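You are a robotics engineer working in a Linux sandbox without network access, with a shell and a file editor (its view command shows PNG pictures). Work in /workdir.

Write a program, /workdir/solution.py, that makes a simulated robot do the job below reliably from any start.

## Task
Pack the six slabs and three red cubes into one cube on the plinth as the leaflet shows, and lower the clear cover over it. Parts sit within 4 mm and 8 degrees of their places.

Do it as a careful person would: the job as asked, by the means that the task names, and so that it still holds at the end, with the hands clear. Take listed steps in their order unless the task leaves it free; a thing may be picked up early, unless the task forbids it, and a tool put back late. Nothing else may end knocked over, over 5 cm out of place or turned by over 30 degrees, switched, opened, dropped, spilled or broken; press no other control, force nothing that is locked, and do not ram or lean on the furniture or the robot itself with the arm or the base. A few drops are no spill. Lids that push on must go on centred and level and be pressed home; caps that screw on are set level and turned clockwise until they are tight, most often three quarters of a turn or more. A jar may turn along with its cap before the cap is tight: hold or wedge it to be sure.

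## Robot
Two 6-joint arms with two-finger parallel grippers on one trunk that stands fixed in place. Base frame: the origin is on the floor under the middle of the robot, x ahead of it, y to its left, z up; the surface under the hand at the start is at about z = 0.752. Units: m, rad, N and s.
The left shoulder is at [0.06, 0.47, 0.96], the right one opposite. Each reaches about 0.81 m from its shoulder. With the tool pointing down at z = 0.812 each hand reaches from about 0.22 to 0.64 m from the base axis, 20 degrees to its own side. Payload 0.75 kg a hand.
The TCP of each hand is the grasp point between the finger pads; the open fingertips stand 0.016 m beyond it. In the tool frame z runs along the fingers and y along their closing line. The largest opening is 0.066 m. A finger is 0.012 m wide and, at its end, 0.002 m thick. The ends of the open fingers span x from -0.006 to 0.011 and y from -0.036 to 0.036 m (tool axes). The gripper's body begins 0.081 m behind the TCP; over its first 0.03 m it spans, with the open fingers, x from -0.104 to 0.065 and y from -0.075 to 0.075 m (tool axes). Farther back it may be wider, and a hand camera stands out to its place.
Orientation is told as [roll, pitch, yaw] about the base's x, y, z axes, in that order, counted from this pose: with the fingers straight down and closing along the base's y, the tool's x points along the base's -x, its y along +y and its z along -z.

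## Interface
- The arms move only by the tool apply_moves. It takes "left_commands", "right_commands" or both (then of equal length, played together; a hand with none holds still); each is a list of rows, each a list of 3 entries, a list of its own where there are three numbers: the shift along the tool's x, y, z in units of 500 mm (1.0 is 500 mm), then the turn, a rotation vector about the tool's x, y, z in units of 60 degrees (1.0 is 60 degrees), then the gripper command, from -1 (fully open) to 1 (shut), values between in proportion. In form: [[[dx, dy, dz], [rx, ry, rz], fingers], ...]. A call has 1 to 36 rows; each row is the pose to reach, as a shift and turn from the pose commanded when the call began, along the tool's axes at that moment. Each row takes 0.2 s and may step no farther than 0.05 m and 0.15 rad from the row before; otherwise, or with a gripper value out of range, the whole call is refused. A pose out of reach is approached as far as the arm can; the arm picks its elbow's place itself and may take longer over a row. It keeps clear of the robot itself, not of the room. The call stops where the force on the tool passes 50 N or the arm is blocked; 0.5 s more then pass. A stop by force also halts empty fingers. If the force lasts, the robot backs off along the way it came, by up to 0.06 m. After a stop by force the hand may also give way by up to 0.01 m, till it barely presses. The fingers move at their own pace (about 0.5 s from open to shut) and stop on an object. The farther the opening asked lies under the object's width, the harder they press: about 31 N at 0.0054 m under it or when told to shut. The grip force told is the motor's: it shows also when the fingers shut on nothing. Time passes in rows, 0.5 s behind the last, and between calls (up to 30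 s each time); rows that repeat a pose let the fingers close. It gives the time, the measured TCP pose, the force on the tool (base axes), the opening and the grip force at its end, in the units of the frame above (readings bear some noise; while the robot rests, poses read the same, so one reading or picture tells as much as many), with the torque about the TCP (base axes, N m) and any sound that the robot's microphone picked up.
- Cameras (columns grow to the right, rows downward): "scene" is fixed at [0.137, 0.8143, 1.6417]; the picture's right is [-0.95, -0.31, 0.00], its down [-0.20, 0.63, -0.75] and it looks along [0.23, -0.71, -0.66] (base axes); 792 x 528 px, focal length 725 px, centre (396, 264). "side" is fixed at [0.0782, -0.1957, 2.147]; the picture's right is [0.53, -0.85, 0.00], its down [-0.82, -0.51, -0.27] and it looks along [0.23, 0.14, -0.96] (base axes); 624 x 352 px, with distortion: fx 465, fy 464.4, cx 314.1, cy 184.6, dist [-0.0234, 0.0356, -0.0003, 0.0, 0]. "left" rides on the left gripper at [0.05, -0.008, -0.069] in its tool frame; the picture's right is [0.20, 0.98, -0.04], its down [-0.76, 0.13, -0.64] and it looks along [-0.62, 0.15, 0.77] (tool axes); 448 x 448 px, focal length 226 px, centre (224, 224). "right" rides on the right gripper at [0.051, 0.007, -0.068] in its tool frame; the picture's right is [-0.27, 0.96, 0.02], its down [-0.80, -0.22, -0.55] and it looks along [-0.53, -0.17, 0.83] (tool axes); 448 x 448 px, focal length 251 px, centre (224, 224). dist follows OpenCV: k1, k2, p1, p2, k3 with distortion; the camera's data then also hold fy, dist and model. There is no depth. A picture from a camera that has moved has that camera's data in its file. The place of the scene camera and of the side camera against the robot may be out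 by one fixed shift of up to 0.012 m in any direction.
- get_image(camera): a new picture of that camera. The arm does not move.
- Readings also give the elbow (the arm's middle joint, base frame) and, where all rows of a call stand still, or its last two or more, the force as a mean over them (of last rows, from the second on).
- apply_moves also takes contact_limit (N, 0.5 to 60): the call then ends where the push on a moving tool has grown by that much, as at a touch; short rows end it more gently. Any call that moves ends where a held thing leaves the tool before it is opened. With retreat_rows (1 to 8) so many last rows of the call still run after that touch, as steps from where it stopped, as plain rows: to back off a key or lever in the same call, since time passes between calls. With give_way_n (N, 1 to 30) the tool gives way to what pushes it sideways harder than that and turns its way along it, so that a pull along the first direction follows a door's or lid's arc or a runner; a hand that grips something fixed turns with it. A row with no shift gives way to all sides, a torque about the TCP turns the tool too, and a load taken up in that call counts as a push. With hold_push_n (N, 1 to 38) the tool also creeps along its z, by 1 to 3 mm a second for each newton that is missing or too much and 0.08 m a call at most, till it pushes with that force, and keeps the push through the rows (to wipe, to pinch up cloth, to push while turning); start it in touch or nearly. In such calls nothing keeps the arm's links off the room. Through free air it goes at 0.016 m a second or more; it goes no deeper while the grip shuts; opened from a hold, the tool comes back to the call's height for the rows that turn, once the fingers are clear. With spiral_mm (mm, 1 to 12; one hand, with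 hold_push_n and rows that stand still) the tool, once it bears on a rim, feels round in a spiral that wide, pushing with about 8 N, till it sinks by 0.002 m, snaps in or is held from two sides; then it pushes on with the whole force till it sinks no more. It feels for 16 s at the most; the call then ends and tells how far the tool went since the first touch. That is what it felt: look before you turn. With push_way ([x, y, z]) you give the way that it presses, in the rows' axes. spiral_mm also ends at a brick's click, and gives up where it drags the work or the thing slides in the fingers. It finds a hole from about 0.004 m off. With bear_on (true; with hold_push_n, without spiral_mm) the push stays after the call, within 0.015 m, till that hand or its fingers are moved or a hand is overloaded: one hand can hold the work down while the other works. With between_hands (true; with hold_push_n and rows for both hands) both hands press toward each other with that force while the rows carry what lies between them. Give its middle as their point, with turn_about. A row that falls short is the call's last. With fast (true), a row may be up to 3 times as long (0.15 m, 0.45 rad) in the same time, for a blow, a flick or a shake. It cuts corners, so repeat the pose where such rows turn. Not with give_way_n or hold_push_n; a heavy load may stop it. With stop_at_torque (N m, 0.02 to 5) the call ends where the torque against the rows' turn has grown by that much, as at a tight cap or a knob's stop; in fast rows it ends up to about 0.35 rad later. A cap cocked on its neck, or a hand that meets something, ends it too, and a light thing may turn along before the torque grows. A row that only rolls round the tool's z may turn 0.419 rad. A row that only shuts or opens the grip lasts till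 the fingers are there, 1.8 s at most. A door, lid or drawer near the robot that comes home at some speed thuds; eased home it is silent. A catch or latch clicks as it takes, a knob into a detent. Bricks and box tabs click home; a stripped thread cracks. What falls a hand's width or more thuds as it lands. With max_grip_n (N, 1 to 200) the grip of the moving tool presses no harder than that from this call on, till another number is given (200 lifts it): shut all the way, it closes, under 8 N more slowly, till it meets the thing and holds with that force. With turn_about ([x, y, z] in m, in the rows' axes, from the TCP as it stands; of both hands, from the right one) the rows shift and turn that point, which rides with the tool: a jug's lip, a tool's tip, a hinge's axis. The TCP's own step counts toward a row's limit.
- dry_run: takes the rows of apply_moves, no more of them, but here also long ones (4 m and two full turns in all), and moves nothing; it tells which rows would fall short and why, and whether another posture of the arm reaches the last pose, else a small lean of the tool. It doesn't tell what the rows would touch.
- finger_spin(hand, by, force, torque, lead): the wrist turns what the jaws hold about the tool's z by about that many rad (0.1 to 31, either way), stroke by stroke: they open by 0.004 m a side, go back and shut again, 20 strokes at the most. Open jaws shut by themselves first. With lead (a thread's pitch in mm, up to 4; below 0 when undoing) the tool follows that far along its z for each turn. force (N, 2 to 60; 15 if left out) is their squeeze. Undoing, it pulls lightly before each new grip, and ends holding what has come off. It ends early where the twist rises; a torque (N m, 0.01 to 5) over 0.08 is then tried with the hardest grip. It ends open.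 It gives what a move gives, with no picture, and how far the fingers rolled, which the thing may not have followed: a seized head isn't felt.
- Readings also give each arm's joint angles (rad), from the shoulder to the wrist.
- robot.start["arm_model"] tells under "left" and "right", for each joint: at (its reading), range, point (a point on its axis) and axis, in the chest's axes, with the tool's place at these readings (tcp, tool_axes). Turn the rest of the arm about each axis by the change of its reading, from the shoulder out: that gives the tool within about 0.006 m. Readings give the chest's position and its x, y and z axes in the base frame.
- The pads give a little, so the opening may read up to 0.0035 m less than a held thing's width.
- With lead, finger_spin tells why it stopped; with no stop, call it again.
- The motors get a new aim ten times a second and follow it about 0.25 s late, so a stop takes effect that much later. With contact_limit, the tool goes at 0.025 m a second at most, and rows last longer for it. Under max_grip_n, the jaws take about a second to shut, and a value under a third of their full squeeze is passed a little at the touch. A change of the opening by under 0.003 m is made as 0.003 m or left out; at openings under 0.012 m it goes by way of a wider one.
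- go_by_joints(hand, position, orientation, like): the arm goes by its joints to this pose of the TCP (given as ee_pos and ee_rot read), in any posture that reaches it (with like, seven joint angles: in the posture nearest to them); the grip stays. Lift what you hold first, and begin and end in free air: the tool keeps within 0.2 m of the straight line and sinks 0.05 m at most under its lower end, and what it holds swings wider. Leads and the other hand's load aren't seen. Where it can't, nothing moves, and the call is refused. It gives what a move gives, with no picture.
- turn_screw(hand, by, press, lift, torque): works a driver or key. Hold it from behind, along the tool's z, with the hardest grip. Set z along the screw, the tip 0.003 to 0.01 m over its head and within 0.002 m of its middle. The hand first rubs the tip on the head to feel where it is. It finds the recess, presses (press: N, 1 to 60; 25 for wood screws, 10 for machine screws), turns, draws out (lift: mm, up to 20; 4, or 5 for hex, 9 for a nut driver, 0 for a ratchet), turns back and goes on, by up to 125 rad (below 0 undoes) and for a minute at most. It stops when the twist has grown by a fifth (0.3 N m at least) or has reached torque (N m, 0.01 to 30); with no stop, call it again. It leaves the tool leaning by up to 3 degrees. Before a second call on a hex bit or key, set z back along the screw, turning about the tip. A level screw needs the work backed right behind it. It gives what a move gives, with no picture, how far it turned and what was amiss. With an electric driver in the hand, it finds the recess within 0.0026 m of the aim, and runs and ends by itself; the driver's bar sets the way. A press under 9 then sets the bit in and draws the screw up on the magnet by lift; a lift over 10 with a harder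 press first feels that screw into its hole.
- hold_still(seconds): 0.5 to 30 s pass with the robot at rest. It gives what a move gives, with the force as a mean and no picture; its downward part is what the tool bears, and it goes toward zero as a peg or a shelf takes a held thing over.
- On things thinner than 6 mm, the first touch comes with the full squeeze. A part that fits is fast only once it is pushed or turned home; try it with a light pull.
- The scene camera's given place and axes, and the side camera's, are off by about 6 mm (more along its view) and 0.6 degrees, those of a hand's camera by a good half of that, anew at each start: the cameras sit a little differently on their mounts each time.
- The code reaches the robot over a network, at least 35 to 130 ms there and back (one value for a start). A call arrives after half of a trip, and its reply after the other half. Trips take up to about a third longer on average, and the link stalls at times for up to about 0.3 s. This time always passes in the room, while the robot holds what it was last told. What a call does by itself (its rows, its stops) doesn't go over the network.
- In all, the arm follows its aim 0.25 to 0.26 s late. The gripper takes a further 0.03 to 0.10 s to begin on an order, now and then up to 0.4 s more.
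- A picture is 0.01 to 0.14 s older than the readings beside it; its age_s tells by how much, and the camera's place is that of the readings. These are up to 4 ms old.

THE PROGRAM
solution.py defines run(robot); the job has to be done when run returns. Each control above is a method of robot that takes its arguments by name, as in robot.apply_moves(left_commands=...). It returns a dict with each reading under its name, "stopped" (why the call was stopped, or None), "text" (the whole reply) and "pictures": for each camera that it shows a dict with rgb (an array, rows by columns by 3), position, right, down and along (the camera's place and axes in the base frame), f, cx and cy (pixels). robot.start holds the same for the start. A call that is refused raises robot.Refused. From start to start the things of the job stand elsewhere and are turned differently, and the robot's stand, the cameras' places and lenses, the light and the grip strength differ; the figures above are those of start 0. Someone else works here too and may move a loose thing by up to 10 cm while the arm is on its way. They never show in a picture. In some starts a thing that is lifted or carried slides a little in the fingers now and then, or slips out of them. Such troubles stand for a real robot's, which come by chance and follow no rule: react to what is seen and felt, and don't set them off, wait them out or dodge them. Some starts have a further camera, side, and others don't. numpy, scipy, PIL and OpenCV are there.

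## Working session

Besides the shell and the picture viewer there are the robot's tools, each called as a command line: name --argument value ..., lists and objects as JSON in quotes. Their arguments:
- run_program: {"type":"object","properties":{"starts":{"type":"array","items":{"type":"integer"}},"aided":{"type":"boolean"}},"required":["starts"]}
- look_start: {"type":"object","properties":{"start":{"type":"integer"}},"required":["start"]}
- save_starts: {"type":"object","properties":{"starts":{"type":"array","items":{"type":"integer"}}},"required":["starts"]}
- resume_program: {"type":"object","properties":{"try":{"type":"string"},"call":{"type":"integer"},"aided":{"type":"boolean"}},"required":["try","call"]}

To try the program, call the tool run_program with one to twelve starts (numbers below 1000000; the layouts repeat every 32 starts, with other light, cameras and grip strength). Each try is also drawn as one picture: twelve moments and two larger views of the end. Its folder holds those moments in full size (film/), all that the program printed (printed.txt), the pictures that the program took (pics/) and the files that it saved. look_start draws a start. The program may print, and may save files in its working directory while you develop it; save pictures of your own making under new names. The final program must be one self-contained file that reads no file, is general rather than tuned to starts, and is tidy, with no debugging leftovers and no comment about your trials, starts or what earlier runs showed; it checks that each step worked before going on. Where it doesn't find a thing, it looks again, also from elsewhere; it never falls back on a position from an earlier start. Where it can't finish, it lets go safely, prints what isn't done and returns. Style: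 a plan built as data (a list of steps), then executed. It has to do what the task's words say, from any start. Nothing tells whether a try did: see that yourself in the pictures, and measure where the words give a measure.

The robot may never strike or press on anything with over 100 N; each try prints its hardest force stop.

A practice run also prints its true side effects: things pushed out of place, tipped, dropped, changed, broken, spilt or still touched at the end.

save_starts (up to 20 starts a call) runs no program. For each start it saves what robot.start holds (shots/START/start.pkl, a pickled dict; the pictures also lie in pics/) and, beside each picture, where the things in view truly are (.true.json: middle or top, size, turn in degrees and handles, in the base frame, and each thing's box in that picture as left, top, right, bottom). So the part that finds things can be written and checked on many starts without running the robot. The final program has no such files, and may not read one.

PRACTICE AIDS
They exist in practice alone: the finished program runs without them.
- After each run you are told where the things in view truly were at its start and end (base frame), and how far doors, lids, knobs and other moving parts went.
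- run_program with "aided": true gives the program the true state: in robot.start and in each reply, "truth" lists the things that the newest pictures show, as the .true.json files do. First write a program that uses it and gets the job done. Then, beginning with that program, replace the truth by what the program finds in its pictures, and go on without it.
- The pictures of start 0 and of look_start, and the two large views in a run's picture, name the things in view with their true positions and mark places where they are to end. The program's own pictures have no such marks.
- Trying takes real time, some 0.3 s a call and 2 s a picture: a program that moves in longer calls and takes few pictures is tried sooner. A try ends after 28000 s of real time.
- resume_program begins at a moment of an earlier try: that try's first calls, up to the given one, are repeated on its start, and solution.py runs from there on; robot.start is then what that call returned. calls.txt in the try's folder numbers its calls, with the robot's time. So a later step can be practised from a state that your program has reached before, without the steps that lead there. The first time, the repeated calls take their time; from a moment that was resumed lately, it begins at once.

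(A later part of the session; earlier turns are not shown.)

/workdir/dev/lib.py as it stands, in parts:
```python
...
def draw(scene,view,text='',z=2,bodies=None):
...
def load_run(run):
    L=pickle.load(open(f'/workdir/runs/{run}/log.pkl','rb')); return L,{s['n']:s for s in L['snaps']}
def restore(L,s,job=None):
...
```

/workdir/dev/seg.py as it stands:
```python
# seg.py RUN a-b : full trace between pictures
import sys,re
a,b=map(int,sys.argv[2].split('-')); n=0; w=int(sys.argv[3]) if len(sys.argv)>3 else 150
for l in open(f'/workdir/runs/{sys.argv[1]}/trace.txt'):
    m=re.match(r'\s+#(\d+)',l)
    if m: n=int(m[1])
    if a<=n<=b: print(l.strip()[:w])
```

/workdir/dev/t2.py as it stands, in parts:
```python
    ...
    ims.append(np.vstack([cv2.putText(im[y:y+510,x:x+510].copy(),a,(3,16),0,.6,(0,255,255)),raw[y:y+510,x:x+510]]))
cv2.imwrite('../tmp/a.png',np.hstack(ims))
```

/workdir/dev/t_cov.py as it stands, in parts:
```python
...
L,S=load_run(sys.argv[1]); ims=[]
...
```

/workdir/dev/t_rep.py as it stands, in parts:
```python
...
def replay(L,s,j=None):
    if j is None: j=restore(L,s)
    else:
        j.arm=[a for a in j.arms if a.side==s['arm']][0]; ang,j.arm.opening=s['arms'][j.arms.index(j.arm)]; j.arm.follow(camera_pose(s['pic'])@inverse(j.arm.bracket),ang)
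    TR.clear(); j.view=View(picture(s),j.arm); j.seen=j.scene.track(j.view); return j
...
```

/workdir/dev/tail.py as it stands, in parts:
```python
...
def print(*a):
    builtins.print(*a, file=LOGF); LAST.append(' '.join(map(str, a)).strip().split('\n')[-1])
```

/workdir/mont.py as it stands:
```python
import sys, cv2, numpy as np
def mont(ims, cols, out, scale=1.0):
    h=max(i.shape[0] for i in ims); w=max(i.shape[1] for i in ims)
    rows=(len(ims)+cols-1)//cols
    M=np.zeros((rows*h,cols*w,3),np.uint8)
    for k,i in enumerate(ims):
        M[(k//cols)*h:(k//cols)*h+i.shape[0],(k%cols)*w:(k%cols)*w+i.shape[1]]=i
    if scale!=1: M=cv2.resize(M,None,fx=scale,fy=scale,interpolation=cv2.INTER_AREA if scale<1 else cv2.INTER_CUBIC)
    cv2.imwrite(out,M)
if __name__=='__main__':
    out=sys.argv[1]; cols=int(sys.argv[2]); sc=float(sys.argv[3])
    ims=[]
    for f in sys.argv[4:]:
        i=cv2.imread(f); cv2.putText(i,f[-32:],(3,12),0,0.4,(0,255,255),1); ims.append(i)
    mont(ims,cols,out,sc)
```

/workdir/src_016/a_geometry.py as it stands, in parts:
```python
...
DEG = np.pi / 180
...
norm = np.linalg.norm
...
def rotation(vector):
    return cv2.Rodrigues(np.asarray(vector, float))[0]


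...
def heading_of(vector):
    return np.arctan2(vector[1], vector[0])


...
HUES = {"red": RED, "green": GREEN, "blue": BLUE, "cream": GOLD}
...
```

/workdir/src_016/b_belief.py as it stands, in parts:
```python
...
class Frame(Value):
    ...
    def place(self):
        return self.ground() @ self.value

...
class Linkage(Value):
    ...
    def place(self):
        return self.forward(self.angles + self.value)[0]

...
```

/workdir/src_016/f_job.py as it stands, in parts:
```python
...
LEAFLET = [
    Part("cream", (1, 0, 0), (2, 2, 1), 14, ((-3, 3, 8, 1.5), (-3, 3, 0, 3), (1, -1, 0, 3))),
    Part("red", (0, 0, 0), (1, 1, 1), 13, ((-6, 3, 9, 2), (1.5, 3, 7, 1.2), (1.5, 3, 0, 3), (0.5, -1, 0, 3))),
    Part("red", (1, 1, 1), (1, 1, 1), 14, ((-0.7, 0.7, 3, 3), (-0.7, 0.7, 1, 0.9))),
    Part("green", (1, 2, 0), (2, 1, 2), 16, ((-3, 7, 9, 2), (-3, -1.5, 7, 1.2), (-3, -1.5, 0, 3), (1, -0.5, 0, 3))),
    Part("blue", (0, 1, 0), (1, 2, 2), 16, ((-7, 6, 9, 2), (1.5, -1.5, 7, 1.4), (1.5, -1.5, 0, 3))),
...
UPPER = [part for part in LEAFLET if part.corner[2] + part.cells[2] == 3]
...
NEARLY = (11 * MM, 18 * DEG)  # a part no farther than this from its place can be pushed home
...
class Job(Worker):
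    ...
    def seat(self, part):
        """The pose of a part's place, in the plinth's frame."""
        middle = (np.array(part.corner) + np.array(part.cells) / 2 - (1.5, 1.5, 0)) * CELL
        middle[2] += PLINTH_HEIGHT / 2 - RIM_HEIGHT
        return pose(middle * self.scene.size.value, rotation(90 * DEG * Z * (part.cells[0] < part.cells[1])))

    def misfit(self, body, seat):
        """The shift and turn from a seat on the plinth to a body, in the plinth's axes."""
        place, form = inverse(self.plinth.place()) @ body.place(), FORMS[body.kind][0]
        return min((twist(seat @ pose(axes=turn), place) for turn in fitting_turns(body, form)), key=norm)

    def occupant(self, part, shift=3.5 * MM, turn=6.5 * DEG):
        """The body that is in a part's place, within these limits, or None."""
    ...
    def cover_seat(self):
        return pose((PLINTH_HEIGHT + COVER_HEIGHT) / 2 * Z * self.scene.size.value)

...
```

```bash
cd /workdir/dev && cat > t_end.py <<'EOF'
from lib import *
import re
def fine(j,T):
    """true offsets of upper parts and cover; origin and yaw from plinth + lower parts"""
    pl=[t for t in T or [] if 'plinth' in t['name']]
    if not pl: return None
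    pl=pl[0]; P=j.plinth.place(); yaw=np.degrees(heading_of(P[:3,0])); yaw+=(pl['yaw']-yaw+45)%90-45; E={}
    for t in T:
        kind='cover' if 'cover' in t['name'] else t['name'].split()[0]; d=(np.array(t['centre'])-pl['centre'])@rotation(yaw*DEG*Z)
        if norm(d[:2])<.06 and kind in (*HUES,'cover'):
            i,e=min([(i,d-j.seat(p)[:3,3]) for i,p in enumerate(LEAFLET) if p.colour==kind] or [(9,d)],key=lambda q:norm(q[1])); E[i]=e[:2]*1e3
    if not all(i in E for i in (5,6,7,8)): return None
    o=np.mean([E[i] for i in (0,1,3,4) if i in E]+[np.zeros(2)],0); U=np.array([E[i]-o for i in (5,6,7,8)])
    return U,E[9]-o if 9 in E else None
def bel(j):
    U=[j.occupant(p,*NEARLY) for p in UPPER]
    return np.array([j.misfit(b,j.seat(p))[:2]*1e3 for b,p in zip(U,UPPER) if b]),j.misfit(j.cover,j.cover_seat())[:3]*1e3
if __name__=='__main__':
  np.set_printoptions(precision=1)
  for a in sys.argv[1:]:
    if '_' in a: L,S=load_run(a); j=None; continue
    a=a.split('-')
    for n in range(int(a[0]),int(a[-1])+1):
        j=restore(L,S.get(n+1,S[n]),j); r=fine(j,S[n]['truth']); U,c=bel(j)
        print(n,'H' if restore(L,S[n],j).held else ' ','bel',U.mean(0),c,'| true',*(() if r is None else (r[0].mean(0),'worst %.1f'%norm(r[0],axis=1).max(),r[1])))
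EOF
export OPENBLAS_NUM_THREADS=1; python3 t_end.py 016_start111 166 213 217 221 225 229 232-243 016_start33 187 196-203 215-227; cd ..; python3 dev/seg.py 016_start111 234-241 130
```

```text
166   bel [ 0.3 -0.6] [ 149.7 -233.1  -13.5] | true [ 0.5 -1. ] worst 1.8 None
213   bel [-0.8 -1. ] [ 0.  -0.6  0.3] | true [ 0.5 -1. ] worst 1.8 None
217   bel [-0.1 -0.6] [ 1.9 -1.7  0.2] | true [ 0.5 -1. ] worst 1.8 None
221   bel [ 0.5 -0.2] [ 2.3 -1.5  0.1] | true [ 0.5 -1. ] worst 1.8 None
225   bel [ 0.6 -0.8] [ 2.4 -1.2  0.1] | true [ 0.1 -1.8] worst 2.4 [ 2.4 -1.7]
229   bel [ 0.6 -1.7] [ 2.5 -1.8  0.1] | true [ 0.6 -1.8] worst 2.4 [ 2.  -2.2]
232   bel [ 0.8 -1.8] [ 2.6 -2.   0.1] | true [ 0.6 -2.1] worst 2.4 [ 2.  -2.2]
233   bel [ 0.9 -2. ] [ 2.7 -2.   0.1] | true [ 0.6 -2.1] worst 2.4 [ 2.  -2.2]
234   bel [ 0.9 -2. ] [ 2.8 -2.   0.1] | true [ 0.6 -2.1] worst 2.4 [ 2.  -2.2]
235   bel [ 0.9 -2. ] [ 2.8 -2.1  0.1] | true [ 0.6 -2.1] worst 2.4 [ 2.  -2.2]
236   bel [ 0.9 -2. ] [ 2.5 -2.4  0.1] | true [ 0.6 -2.1] worst 2.4 [ 2.  -2.2]
237 H bel [ 1.  -1.9] [ 2.  -2.3  0.8] | true [ 2.6 -2.4] worst 3.6 [ 3.  -2.5]
238 H bel [ 1.  -1.9] [ 1.7 -1.9  0.8] | true [ 2.6 -2.4] worst 3.6 [ 3.  -2.5]
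239 H bel [ 1.  -1.9] [ 0.6 -0.5  0.7] | true [ 2.5 -2.1] worst 3.6 [ 2.  -2.2]
240 H bel [ 1.  -1.9] [ 0.6 -0.5  0.6] | true [ 2.5 -2.1] worst 3.6 [ 1.5 -0.8]
241   bel [ 1.1 -1.9] [ 0.7 -0.7  1.3] | true [ 2.5 -2.1] worst 3.6 [ 1.5 -0.8]
242   bel [ 1.6 -2. ] [ 1.4 -0.8  0.6] | true [ 2.5 -2.1] worst 3.6 [ 1.5 -0.8]
243   bel [ 1.6 -2. ] [ 1.4 -0.8  0.6] | true [ 2.5 -2.1] worst 3.6 [ 1.5 -0.8]
187   bel [0.2 0.3] [0.8 0.7 0. ] | true [ 0.7 -0.3] worst 2.6 [1.5 0.3]
196   bel [0.3 0.3] [2.1 0.2 0.1] | true [0.3 0.2] worst 0.9 [ 2.1 -0.1]
197   bel [0.4 0.3] [2.2 0.2 0.1] | true [0.3 0.2] worst 0.9 [ 2.1 -0.1]
198   bel [0.4 0.3] [2.2 0.2 0.1] | true [0.3 0.2] worst 0.9 [ 2.1 -0.1]
199   bel [0.4 0.3] [2.2 0.2 0.2] | true [0.3 0.2] worst 0.9 [ 2.1 -0.1]
200   bel [0.4 0.3] [2.2 0.3 0.2] | true [0.3 0.2] worst 0.9 [ 2.1 -0.1]
201   bel [0.5 0.3] [2.4 0.4 0.2] | true [0.3 0.2] worst 0.9 [ 2.1 -0.1]
202 H bel [0.5 0.3] [1.9 0.9 0.4] | true [0.3 0.2] worst 0.9 [1.9 0.9]
203 H bel [0.5 0.3] [1.8 0.4 0.4] | true [0.3 0.2] worst 0.9 [1.9 0.9]
215   bel [0.5 0.2] [2.3 1.2 0.1] | true [0.4 0.5] worst 1.1 [1.6 1.5]
216   bel [0.5 0.1] [2.3 1.2 0.2] | true [0.4 0.5] worst 1.1 [1.6 1.5]
217   bel [0.6 0.1] [2.3 1.3 0.3] | true [0.4 0.5] worst 1.1 [1.6 1.5]
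218   bel [0.6 0.1] [2.4 1.8 0.6] | true [0.4 0.5] worst 1.1 [1.6 1.5]
219 H bel [0.6 0.1] [2.7 0.7 0.6] | true [0.2 1.1] worst 2.5 [1.5 1.7]
220 H bel [0.6 0.1] [2.2 0.1 0.1] | true [0.5 1.2] worst 2.5 [2.5 1.9]
221 H bel [0.6 0.1] [ 2.2 -0.2  0.4] | true [0.5 1.2] worst 2.5 [1.5 1.7]
222 H bel [0.6 0.1] [1.  0.7 0.1] | true [0.5 1.2] worst 2.5 [1.5 1.7]
223 H bel [0.6 0.1] [-0.5 -0.3  0.4] | true [0.5 1.2] worst 2.5 [0.6 1.5]
224 H bel [0.5 0.1] [-0.9 -0.2  0.2] | true [0.5 1.2] worst 2.5 [-1.4  1.1]
225   bel [0.4 0.4] [-0.8  0.5  0.1] | true [0.5 1.2] worst 2.5 [-1.4  1.1]
226   bel [0.4 0.5] [-0.7  0.6  0.1] | true [0.5 1.2] worst 2.5 [-1.4  1.1]
227   bel [0.4 0.5] [-0.7  0.6  0.1] | true [0.5 1.2] worst 2.5 [-1.4  1.1]
#234 c687 l k13 bl7/9 gr6/9 co5/9 cr6/8 re9/9 bo5/9 bo3/9
#235 c690 l k13 bl6/9 gr6/9 co3/9 cr4/9 re2/9 bo3/9 bo3/9
miss [0.0 -0.0 -1.2] [0.0 -0.2 0.1]
#236 c692 l k13 bl5/9 gr7/7 co3/9 cr3/9 re2/9 bo3/9 bo2/9
miss [-1.4 -0.1 -0.7] [-0.0 -0.0 0.1]
gripped [25.0 24.8]
#237 c694 l k13 bl5/7 gr7/8 cr1/9 bo3/9 bo2/9
hold cover 1.00>1.00 [ 0.2 -0.1 -0.7 -0.4 -0.1  0.1]
#238 c695 l k13 bl5/7 gr7/8 cr1/9 bo3/9 bo2/9
miss [-2.7 1.4 -0.9] [0.3 0.3 0.3] held [-16.2 0.2 67.1] [17.5 -0.6]
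#239 c697 l k13 bl5/7 gr7/9 cr1/9 bo3/9 bo2/9
miss [-2.3 1.2 -0.9] [0.2 0.3 0.3] held [-16.2 0.2 67.1] [17.5 -0.6]
#240 c699 l k13 bl5/7 gr10/8 cr3/9 bo2/9 bo2/9
miss [-0.8 0.2 -0.6] [-0.1 0.2 0.4] held [-16.2 0.2 67.1] [17.5 -0.6]
#241 c706 l k13 bl5/8 gr7/9 co4/9 cr7/9 re8/6 bo6/9
```

```bash
cd /workdir; python3 dev/seg.py 016_start111 171-210 110 | grep -v '^#' | sed 's/held.*//' | tr '\n' ';' | sed 's/miss //g'; python3 dev/seg.py 016_start111 176-178 150;  python3 dev/seg.py 016_start108 86-94 150
```

```text
hold cover 0.86>0.86 [-0.3 -1.5 -0.3  0.  -0.2 -0. ];[0.7 2.7 6.0] [0.8 -0.3 0.1] ;[-0.0 1.6 2.3] [0.4 -0.0 0.1] ;[0.5 1.5 3.4] [0.5 -0.0 0.2] ;[0.5 1.6 -0.4] [0.5 0.0 0.2] ;[1.8 -0.4 0.1] [0.2 -0.2 0.0] ;[1.6 -0.2 0.2] [0.2 -0.2 -0.1] ;[-0.2 -0.6 0.1] [-0.0 0.0 0.2] ;[-0.2 -0.7 -3.9] [-0.0 0.0 0.2] ;[-0.5 -0.1 -3.9] [0.0 -0.0 0.2] ;[-1.1 -1.3 -3.8] [-0.1 0.1 0.1] ;hold cover 0.88>0.88 [-0. -0. -0. -0. -0.  0.];[2.3 1.8 6.0] [0.7 -0.5 0.1] ;[0.9 -0.2 1.6] [-0.1 -0.0 0.1] ;[0.2 1.5 3.1] [0.3 0.1 -0.1] ;[0.2 1.4 -0.8] [0.3 0.2 -0.1] ;[0.3 1.4 -0.7] [0.3 0.2 -0.1] ;[-1.2 -1.2 -4.4] [-0.2 0.4 -0.1] ;[0.9 2.6 0.6] [0.6 -0.0 -0.1] ;[0.4 -0.1 0.7] [0.3 -0.0 -0.1] ;[0.4 -0.1 -3.2] [0.3 -0.0 -0.1] ;[-0.5 -1.8 -3.4] [0.0 0.2 -0.2] ;[-0.5 -1.3 -1.9] [0.2 0.1 -0.2] ;[1.1 1.7 2.1] [0.7 -0.2 -0.2] ;[0.9 2.1 2.6] [0.8 -0.2 -0.3] ;[-1.4 -2.2 2.5] [-0.0 0.2 -0.4] ;[-1.4 -2.1 -1.6] [-0.0 0.2 -0.4] ;[-0.2 0.4 -1.2] [0.5 -0.0 -0.0] ;[0.8 1.4 2.9] [0.5 -0.2 -0.2] ;[1.1 1.0 6.3] [0.2 -0.2 0.2] ;[1.8 2.5 4.2] [0.6 -0.4 0.3] ;[-0.7 -1.4 -2.5] [-0.4 0.1 0.1] ;[-0.2 0.2 -1.8] [-0.1 0.0 0.0] ;[-0.1 1.0 3.6] [0.3 -0.3 0.2] ;[0.6 2.1 4.5] [0.6 -0.2 0.3] ;[0.3 1.7 4.5] [0.6 -0.1 0.1] ;[0.8 0.1 0.5] [0.2 0.0 0.1] ;[0.4 1.3 0.3] [0.5 0.1 -0.0] ;#176 c520 r k13 bl10/8 gr8/9 cr5/9 re7/9 bo6/9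 bo4/9
miss [0.5 1.6 -0.4] [0.5 0.0 0.2] held [-8.9 -0.3 69.6] [10.6 0.0]
#177 c522 r k13 bl6/8 gr8/8 cr5/9 re7/9 bo6/9 bo3/9
miss [1.8 -0.4 0.1] [0.2 -0.2 0.0] held [-8.9 -0.3 69.5] [10.6 0.0]
#178 c524 r k13 bl6/8 gr8/9 cr5/9 re7/9 bo6/9 bo3/9
miss [1.6 -0.2 0.2] [0.2 -0.2 -0.1] held [-8.9 -0.3 69.5] [10.6 0.0]
#86 c266 l k13 gr9/9 pl2/9 cr3/9 re7/9 re1/9 bo0/7
miss [1.0 -0.5 -0.5] [-0.4 0.4 -0.2] held [1.8 -0.3 22.2] [9.6 -0.6]
#87 c274 l k13 bl7/9 gr9/9 pl5/9 cr5/9 re10/9 re6/9 bo1/9
#88 c276 l k13 bl9/9 gr10/9 pl6/8 co1/8 cr9/9 cr5/9 re8/9 re3/9 bo5/9
#89 c278 l k13 bl10/9 bl9/9 gr9/9 gr4/9 pl5/9 co5/7 cr5/9 re10/9 re6/9 bo3/9 bo1/9
SEEN [353.8 7.3] cr[0.2 -0.3 0.8] y-0 t0 re[0.3 -0.2 -0.2] y0 t0 re[1.8 -3.0 -0.1] y-1 t0 gr[0.2 -0.3 0.3] y0 t0 bl[0.3 -0.4 0.1] y-0 t0
TRUE [349.0 9.0] cr[0.4 -0.8 0.0] y0 t0 re[0.4 0.1 0.0] y0 t0 re[1.9 -3.0 -0.7] y0 t0 gr[1.0 -1.0 -0.3] y0 t0 bl[0.9 -1.0 -0.3] y0 t0
STEP pack the cream part at cell (0, 1, 2) call 278 k 0.948
grip right cream [399.9 -194.3 764.5] lean 10 -10 w [45.1 59.1] cost 0.4
#90 c282 r k13 bl10/9 gr10/9 pl1/9 co1/9 cr10/9 bo5/8 bo3/9
#91 c285 r k13 bl10/9 gr10/9 co1/9 cr10/0 bo5/8 bo2/7 | bl10/9 gr10/9 co1/9 bo5/8 bo2/7 | AGAIN cream 1.00/0.00>0.00/0
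#92 c286 r k13 bl10/9 gr10/9 co1/9 cr10/0 bo5/8 bo2/7 | bl10/9 gr10/9 co1/9 bo5/8 bo2/7 | AGAIN cream 1.00/0.00>0.00/0
#93 c287 r k13 bl10/9 gr10/9 co1/9 cr10/0 bo5/8 bo2/7 | bl10/9 gr10/9 co1/9 bo5/8 bo2/7 | AGAIN cream 1.00/0.00>0.00/0
Setback in 'pack the cream part at cell (0, 1, 2)': the work is not where it was
STEP pack the cream part at cell (0, 1, 2) call 287 k 0.948
#94 c291 r k13 bl8/9 bl10/9 gr7/7 pl5/9 cr7/9 re10/9 re10/9 re10/9 bo7/9
```

```bash
cd /workdir/dev; cat t_cov.py t_ent.py | head -50; cat > t4.py <<'EOF'
from lib import *
from t_rep import replay
ims=[]
for a in sys.argv[1:]:
    if '_' in a: L,S=load_run(a); continue
    n=int(a); j=replay(L,S[n]); z=2.5
    ims.append(draw(j.scene,j.view,a,z)[:750,130:1000])
cv2.imwrite('../tmp/a.png',np.hstack(ims))
EOF
OPENBLAS_NUM_THREADS=1 python3 t4.py 016_start111 180 237
```

```text
from t_rep import *
L,S=load_run(sys.argv[1]); ims=[]
for a in sys.argv[2:]:
    a=a.split('-')
    for n in range(int(a[0]),int(a[-1])+1):
        s=S[n]; j=replay(L,s); T={t['name']:t for t in s['truth']}; c=T.get('clear cover'); p=T.get('cube puzzle plinth')
        k=j.scene.size.value[0]; cm=carry(j.cover.place(),(KNOB_TOP/2-COVER_HEIGHT/2)*k*Z)
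        print(n,'true',c and (c['centre'],c['tilt'],c['yaw'],c['foot_top_z']),'bel tilt',j.cover.place()[:2,2]/DEG,'err',(np.array(c['centre'])-p['centre']-cm+j.plinth.place()[:3,3])*1e3 if c and p else '',notes()[:70])
        ims.append(draw(j.scene,j.view,str(n),3)[150:850,350:1150])
mont(ims[:6],min(2,len(ims)),'/workdir/tmp/a.png')
from lib import *
import re
first=True
for run in sys.argv[1:]:
    L,S=load_run(run); j=None; rows=[]
    for n in sorted(S):
        s=S[n]
        if n+1 not in S or not s['truth']: continue
        # state after look n = state stored with n+1 is after the move; so replay is needed; use stored prior of n+1 if the arm did not move
        s2=S[n+1]
        if s2['call']!=s['call']+1: continue
        j=restore(L,s2,j)
        if j.held is not j.cover: continue
        T={t['name']:t for t in s['truth']}
        if 'clear cover' not in T or 'cube puzzle plinth' not in T: continue
        c,p=T['clear cover'],T['cube puzzle plinth']
        if first: print(c); first=False
        k=j.scene.size.value[0]
        cm=carry(j.cover.place(),(KNOB_TOP/2-COVER_HEIGHT/2)*k*Z)
        bel=cm-j.plinth.place()[:3,3]; tru=np.array(c['centre'])-p['centre']
        if bel[2]<.11: continue
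        rows.append(np.r_[(tru-bel)@j.arm.tool.place()[:3,:3]*1e3,(tru-bel)*1e3,c['tilt'],np.degrees(np.arccos(j.cover.place()[2,2]))])
    if rows: print(run,j.arm.side,len(rows),np.mean(rows,0).round(1))
```

View /workdir/tmp/a.png

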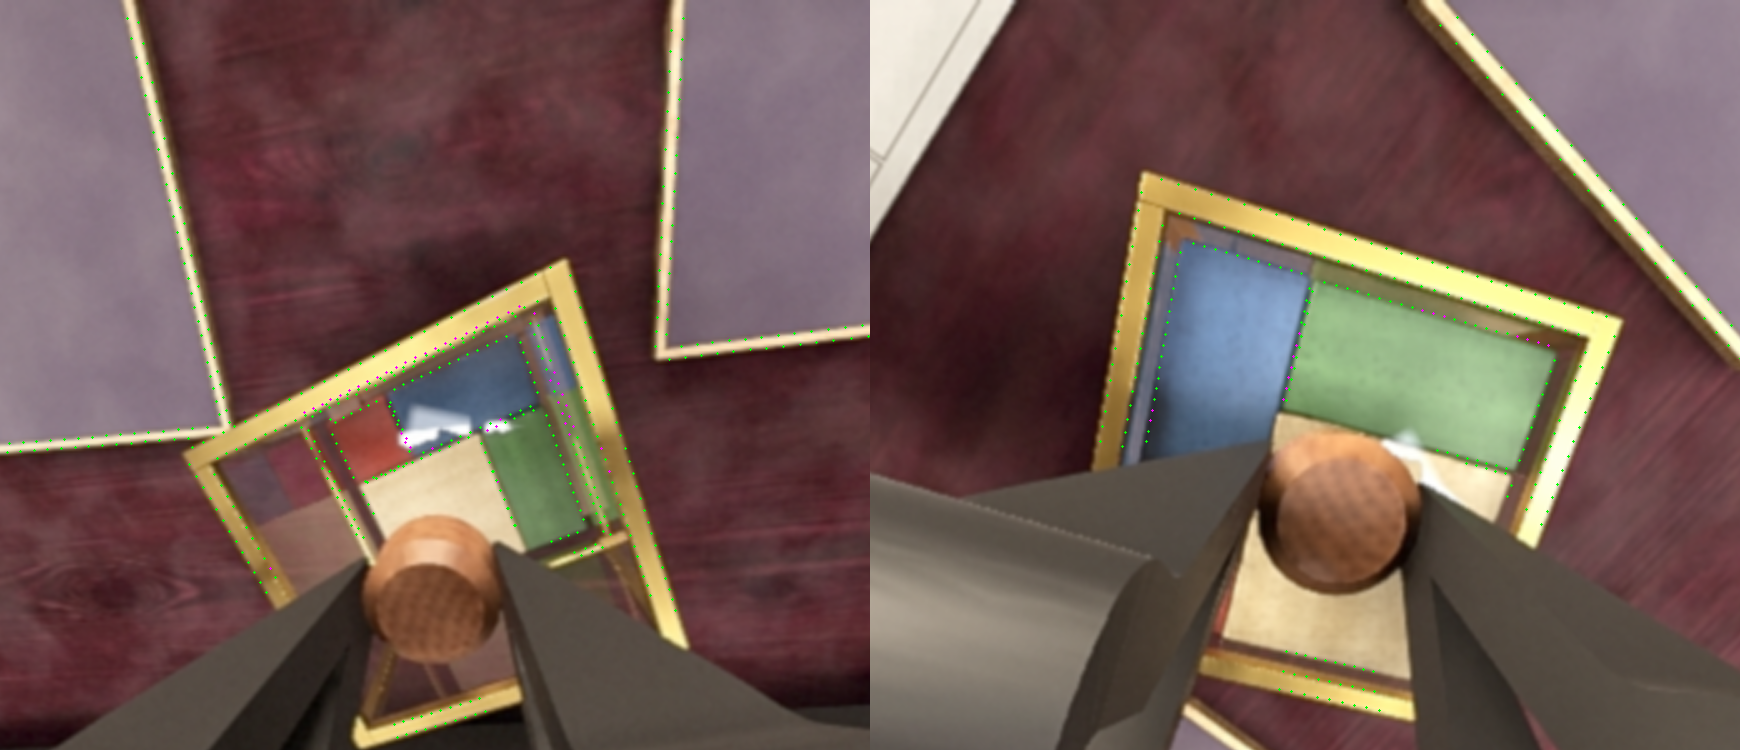

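```bash
cd /workdir && ls && wc -l src/*
```

```text
__pycache__
dev
exp
mont.py
pics
runs
shots
solution.py
src
src_009
src_010
src_012
src_014
src_015
src_016
start0
tmp
  189 src/a_geometry.py
  221 src/b_belief.py
  466 src/c_vision.py
  151 src/d_arm.py
  393 src/e_worker.py
  403 src/f_job.py
 1823 total
```

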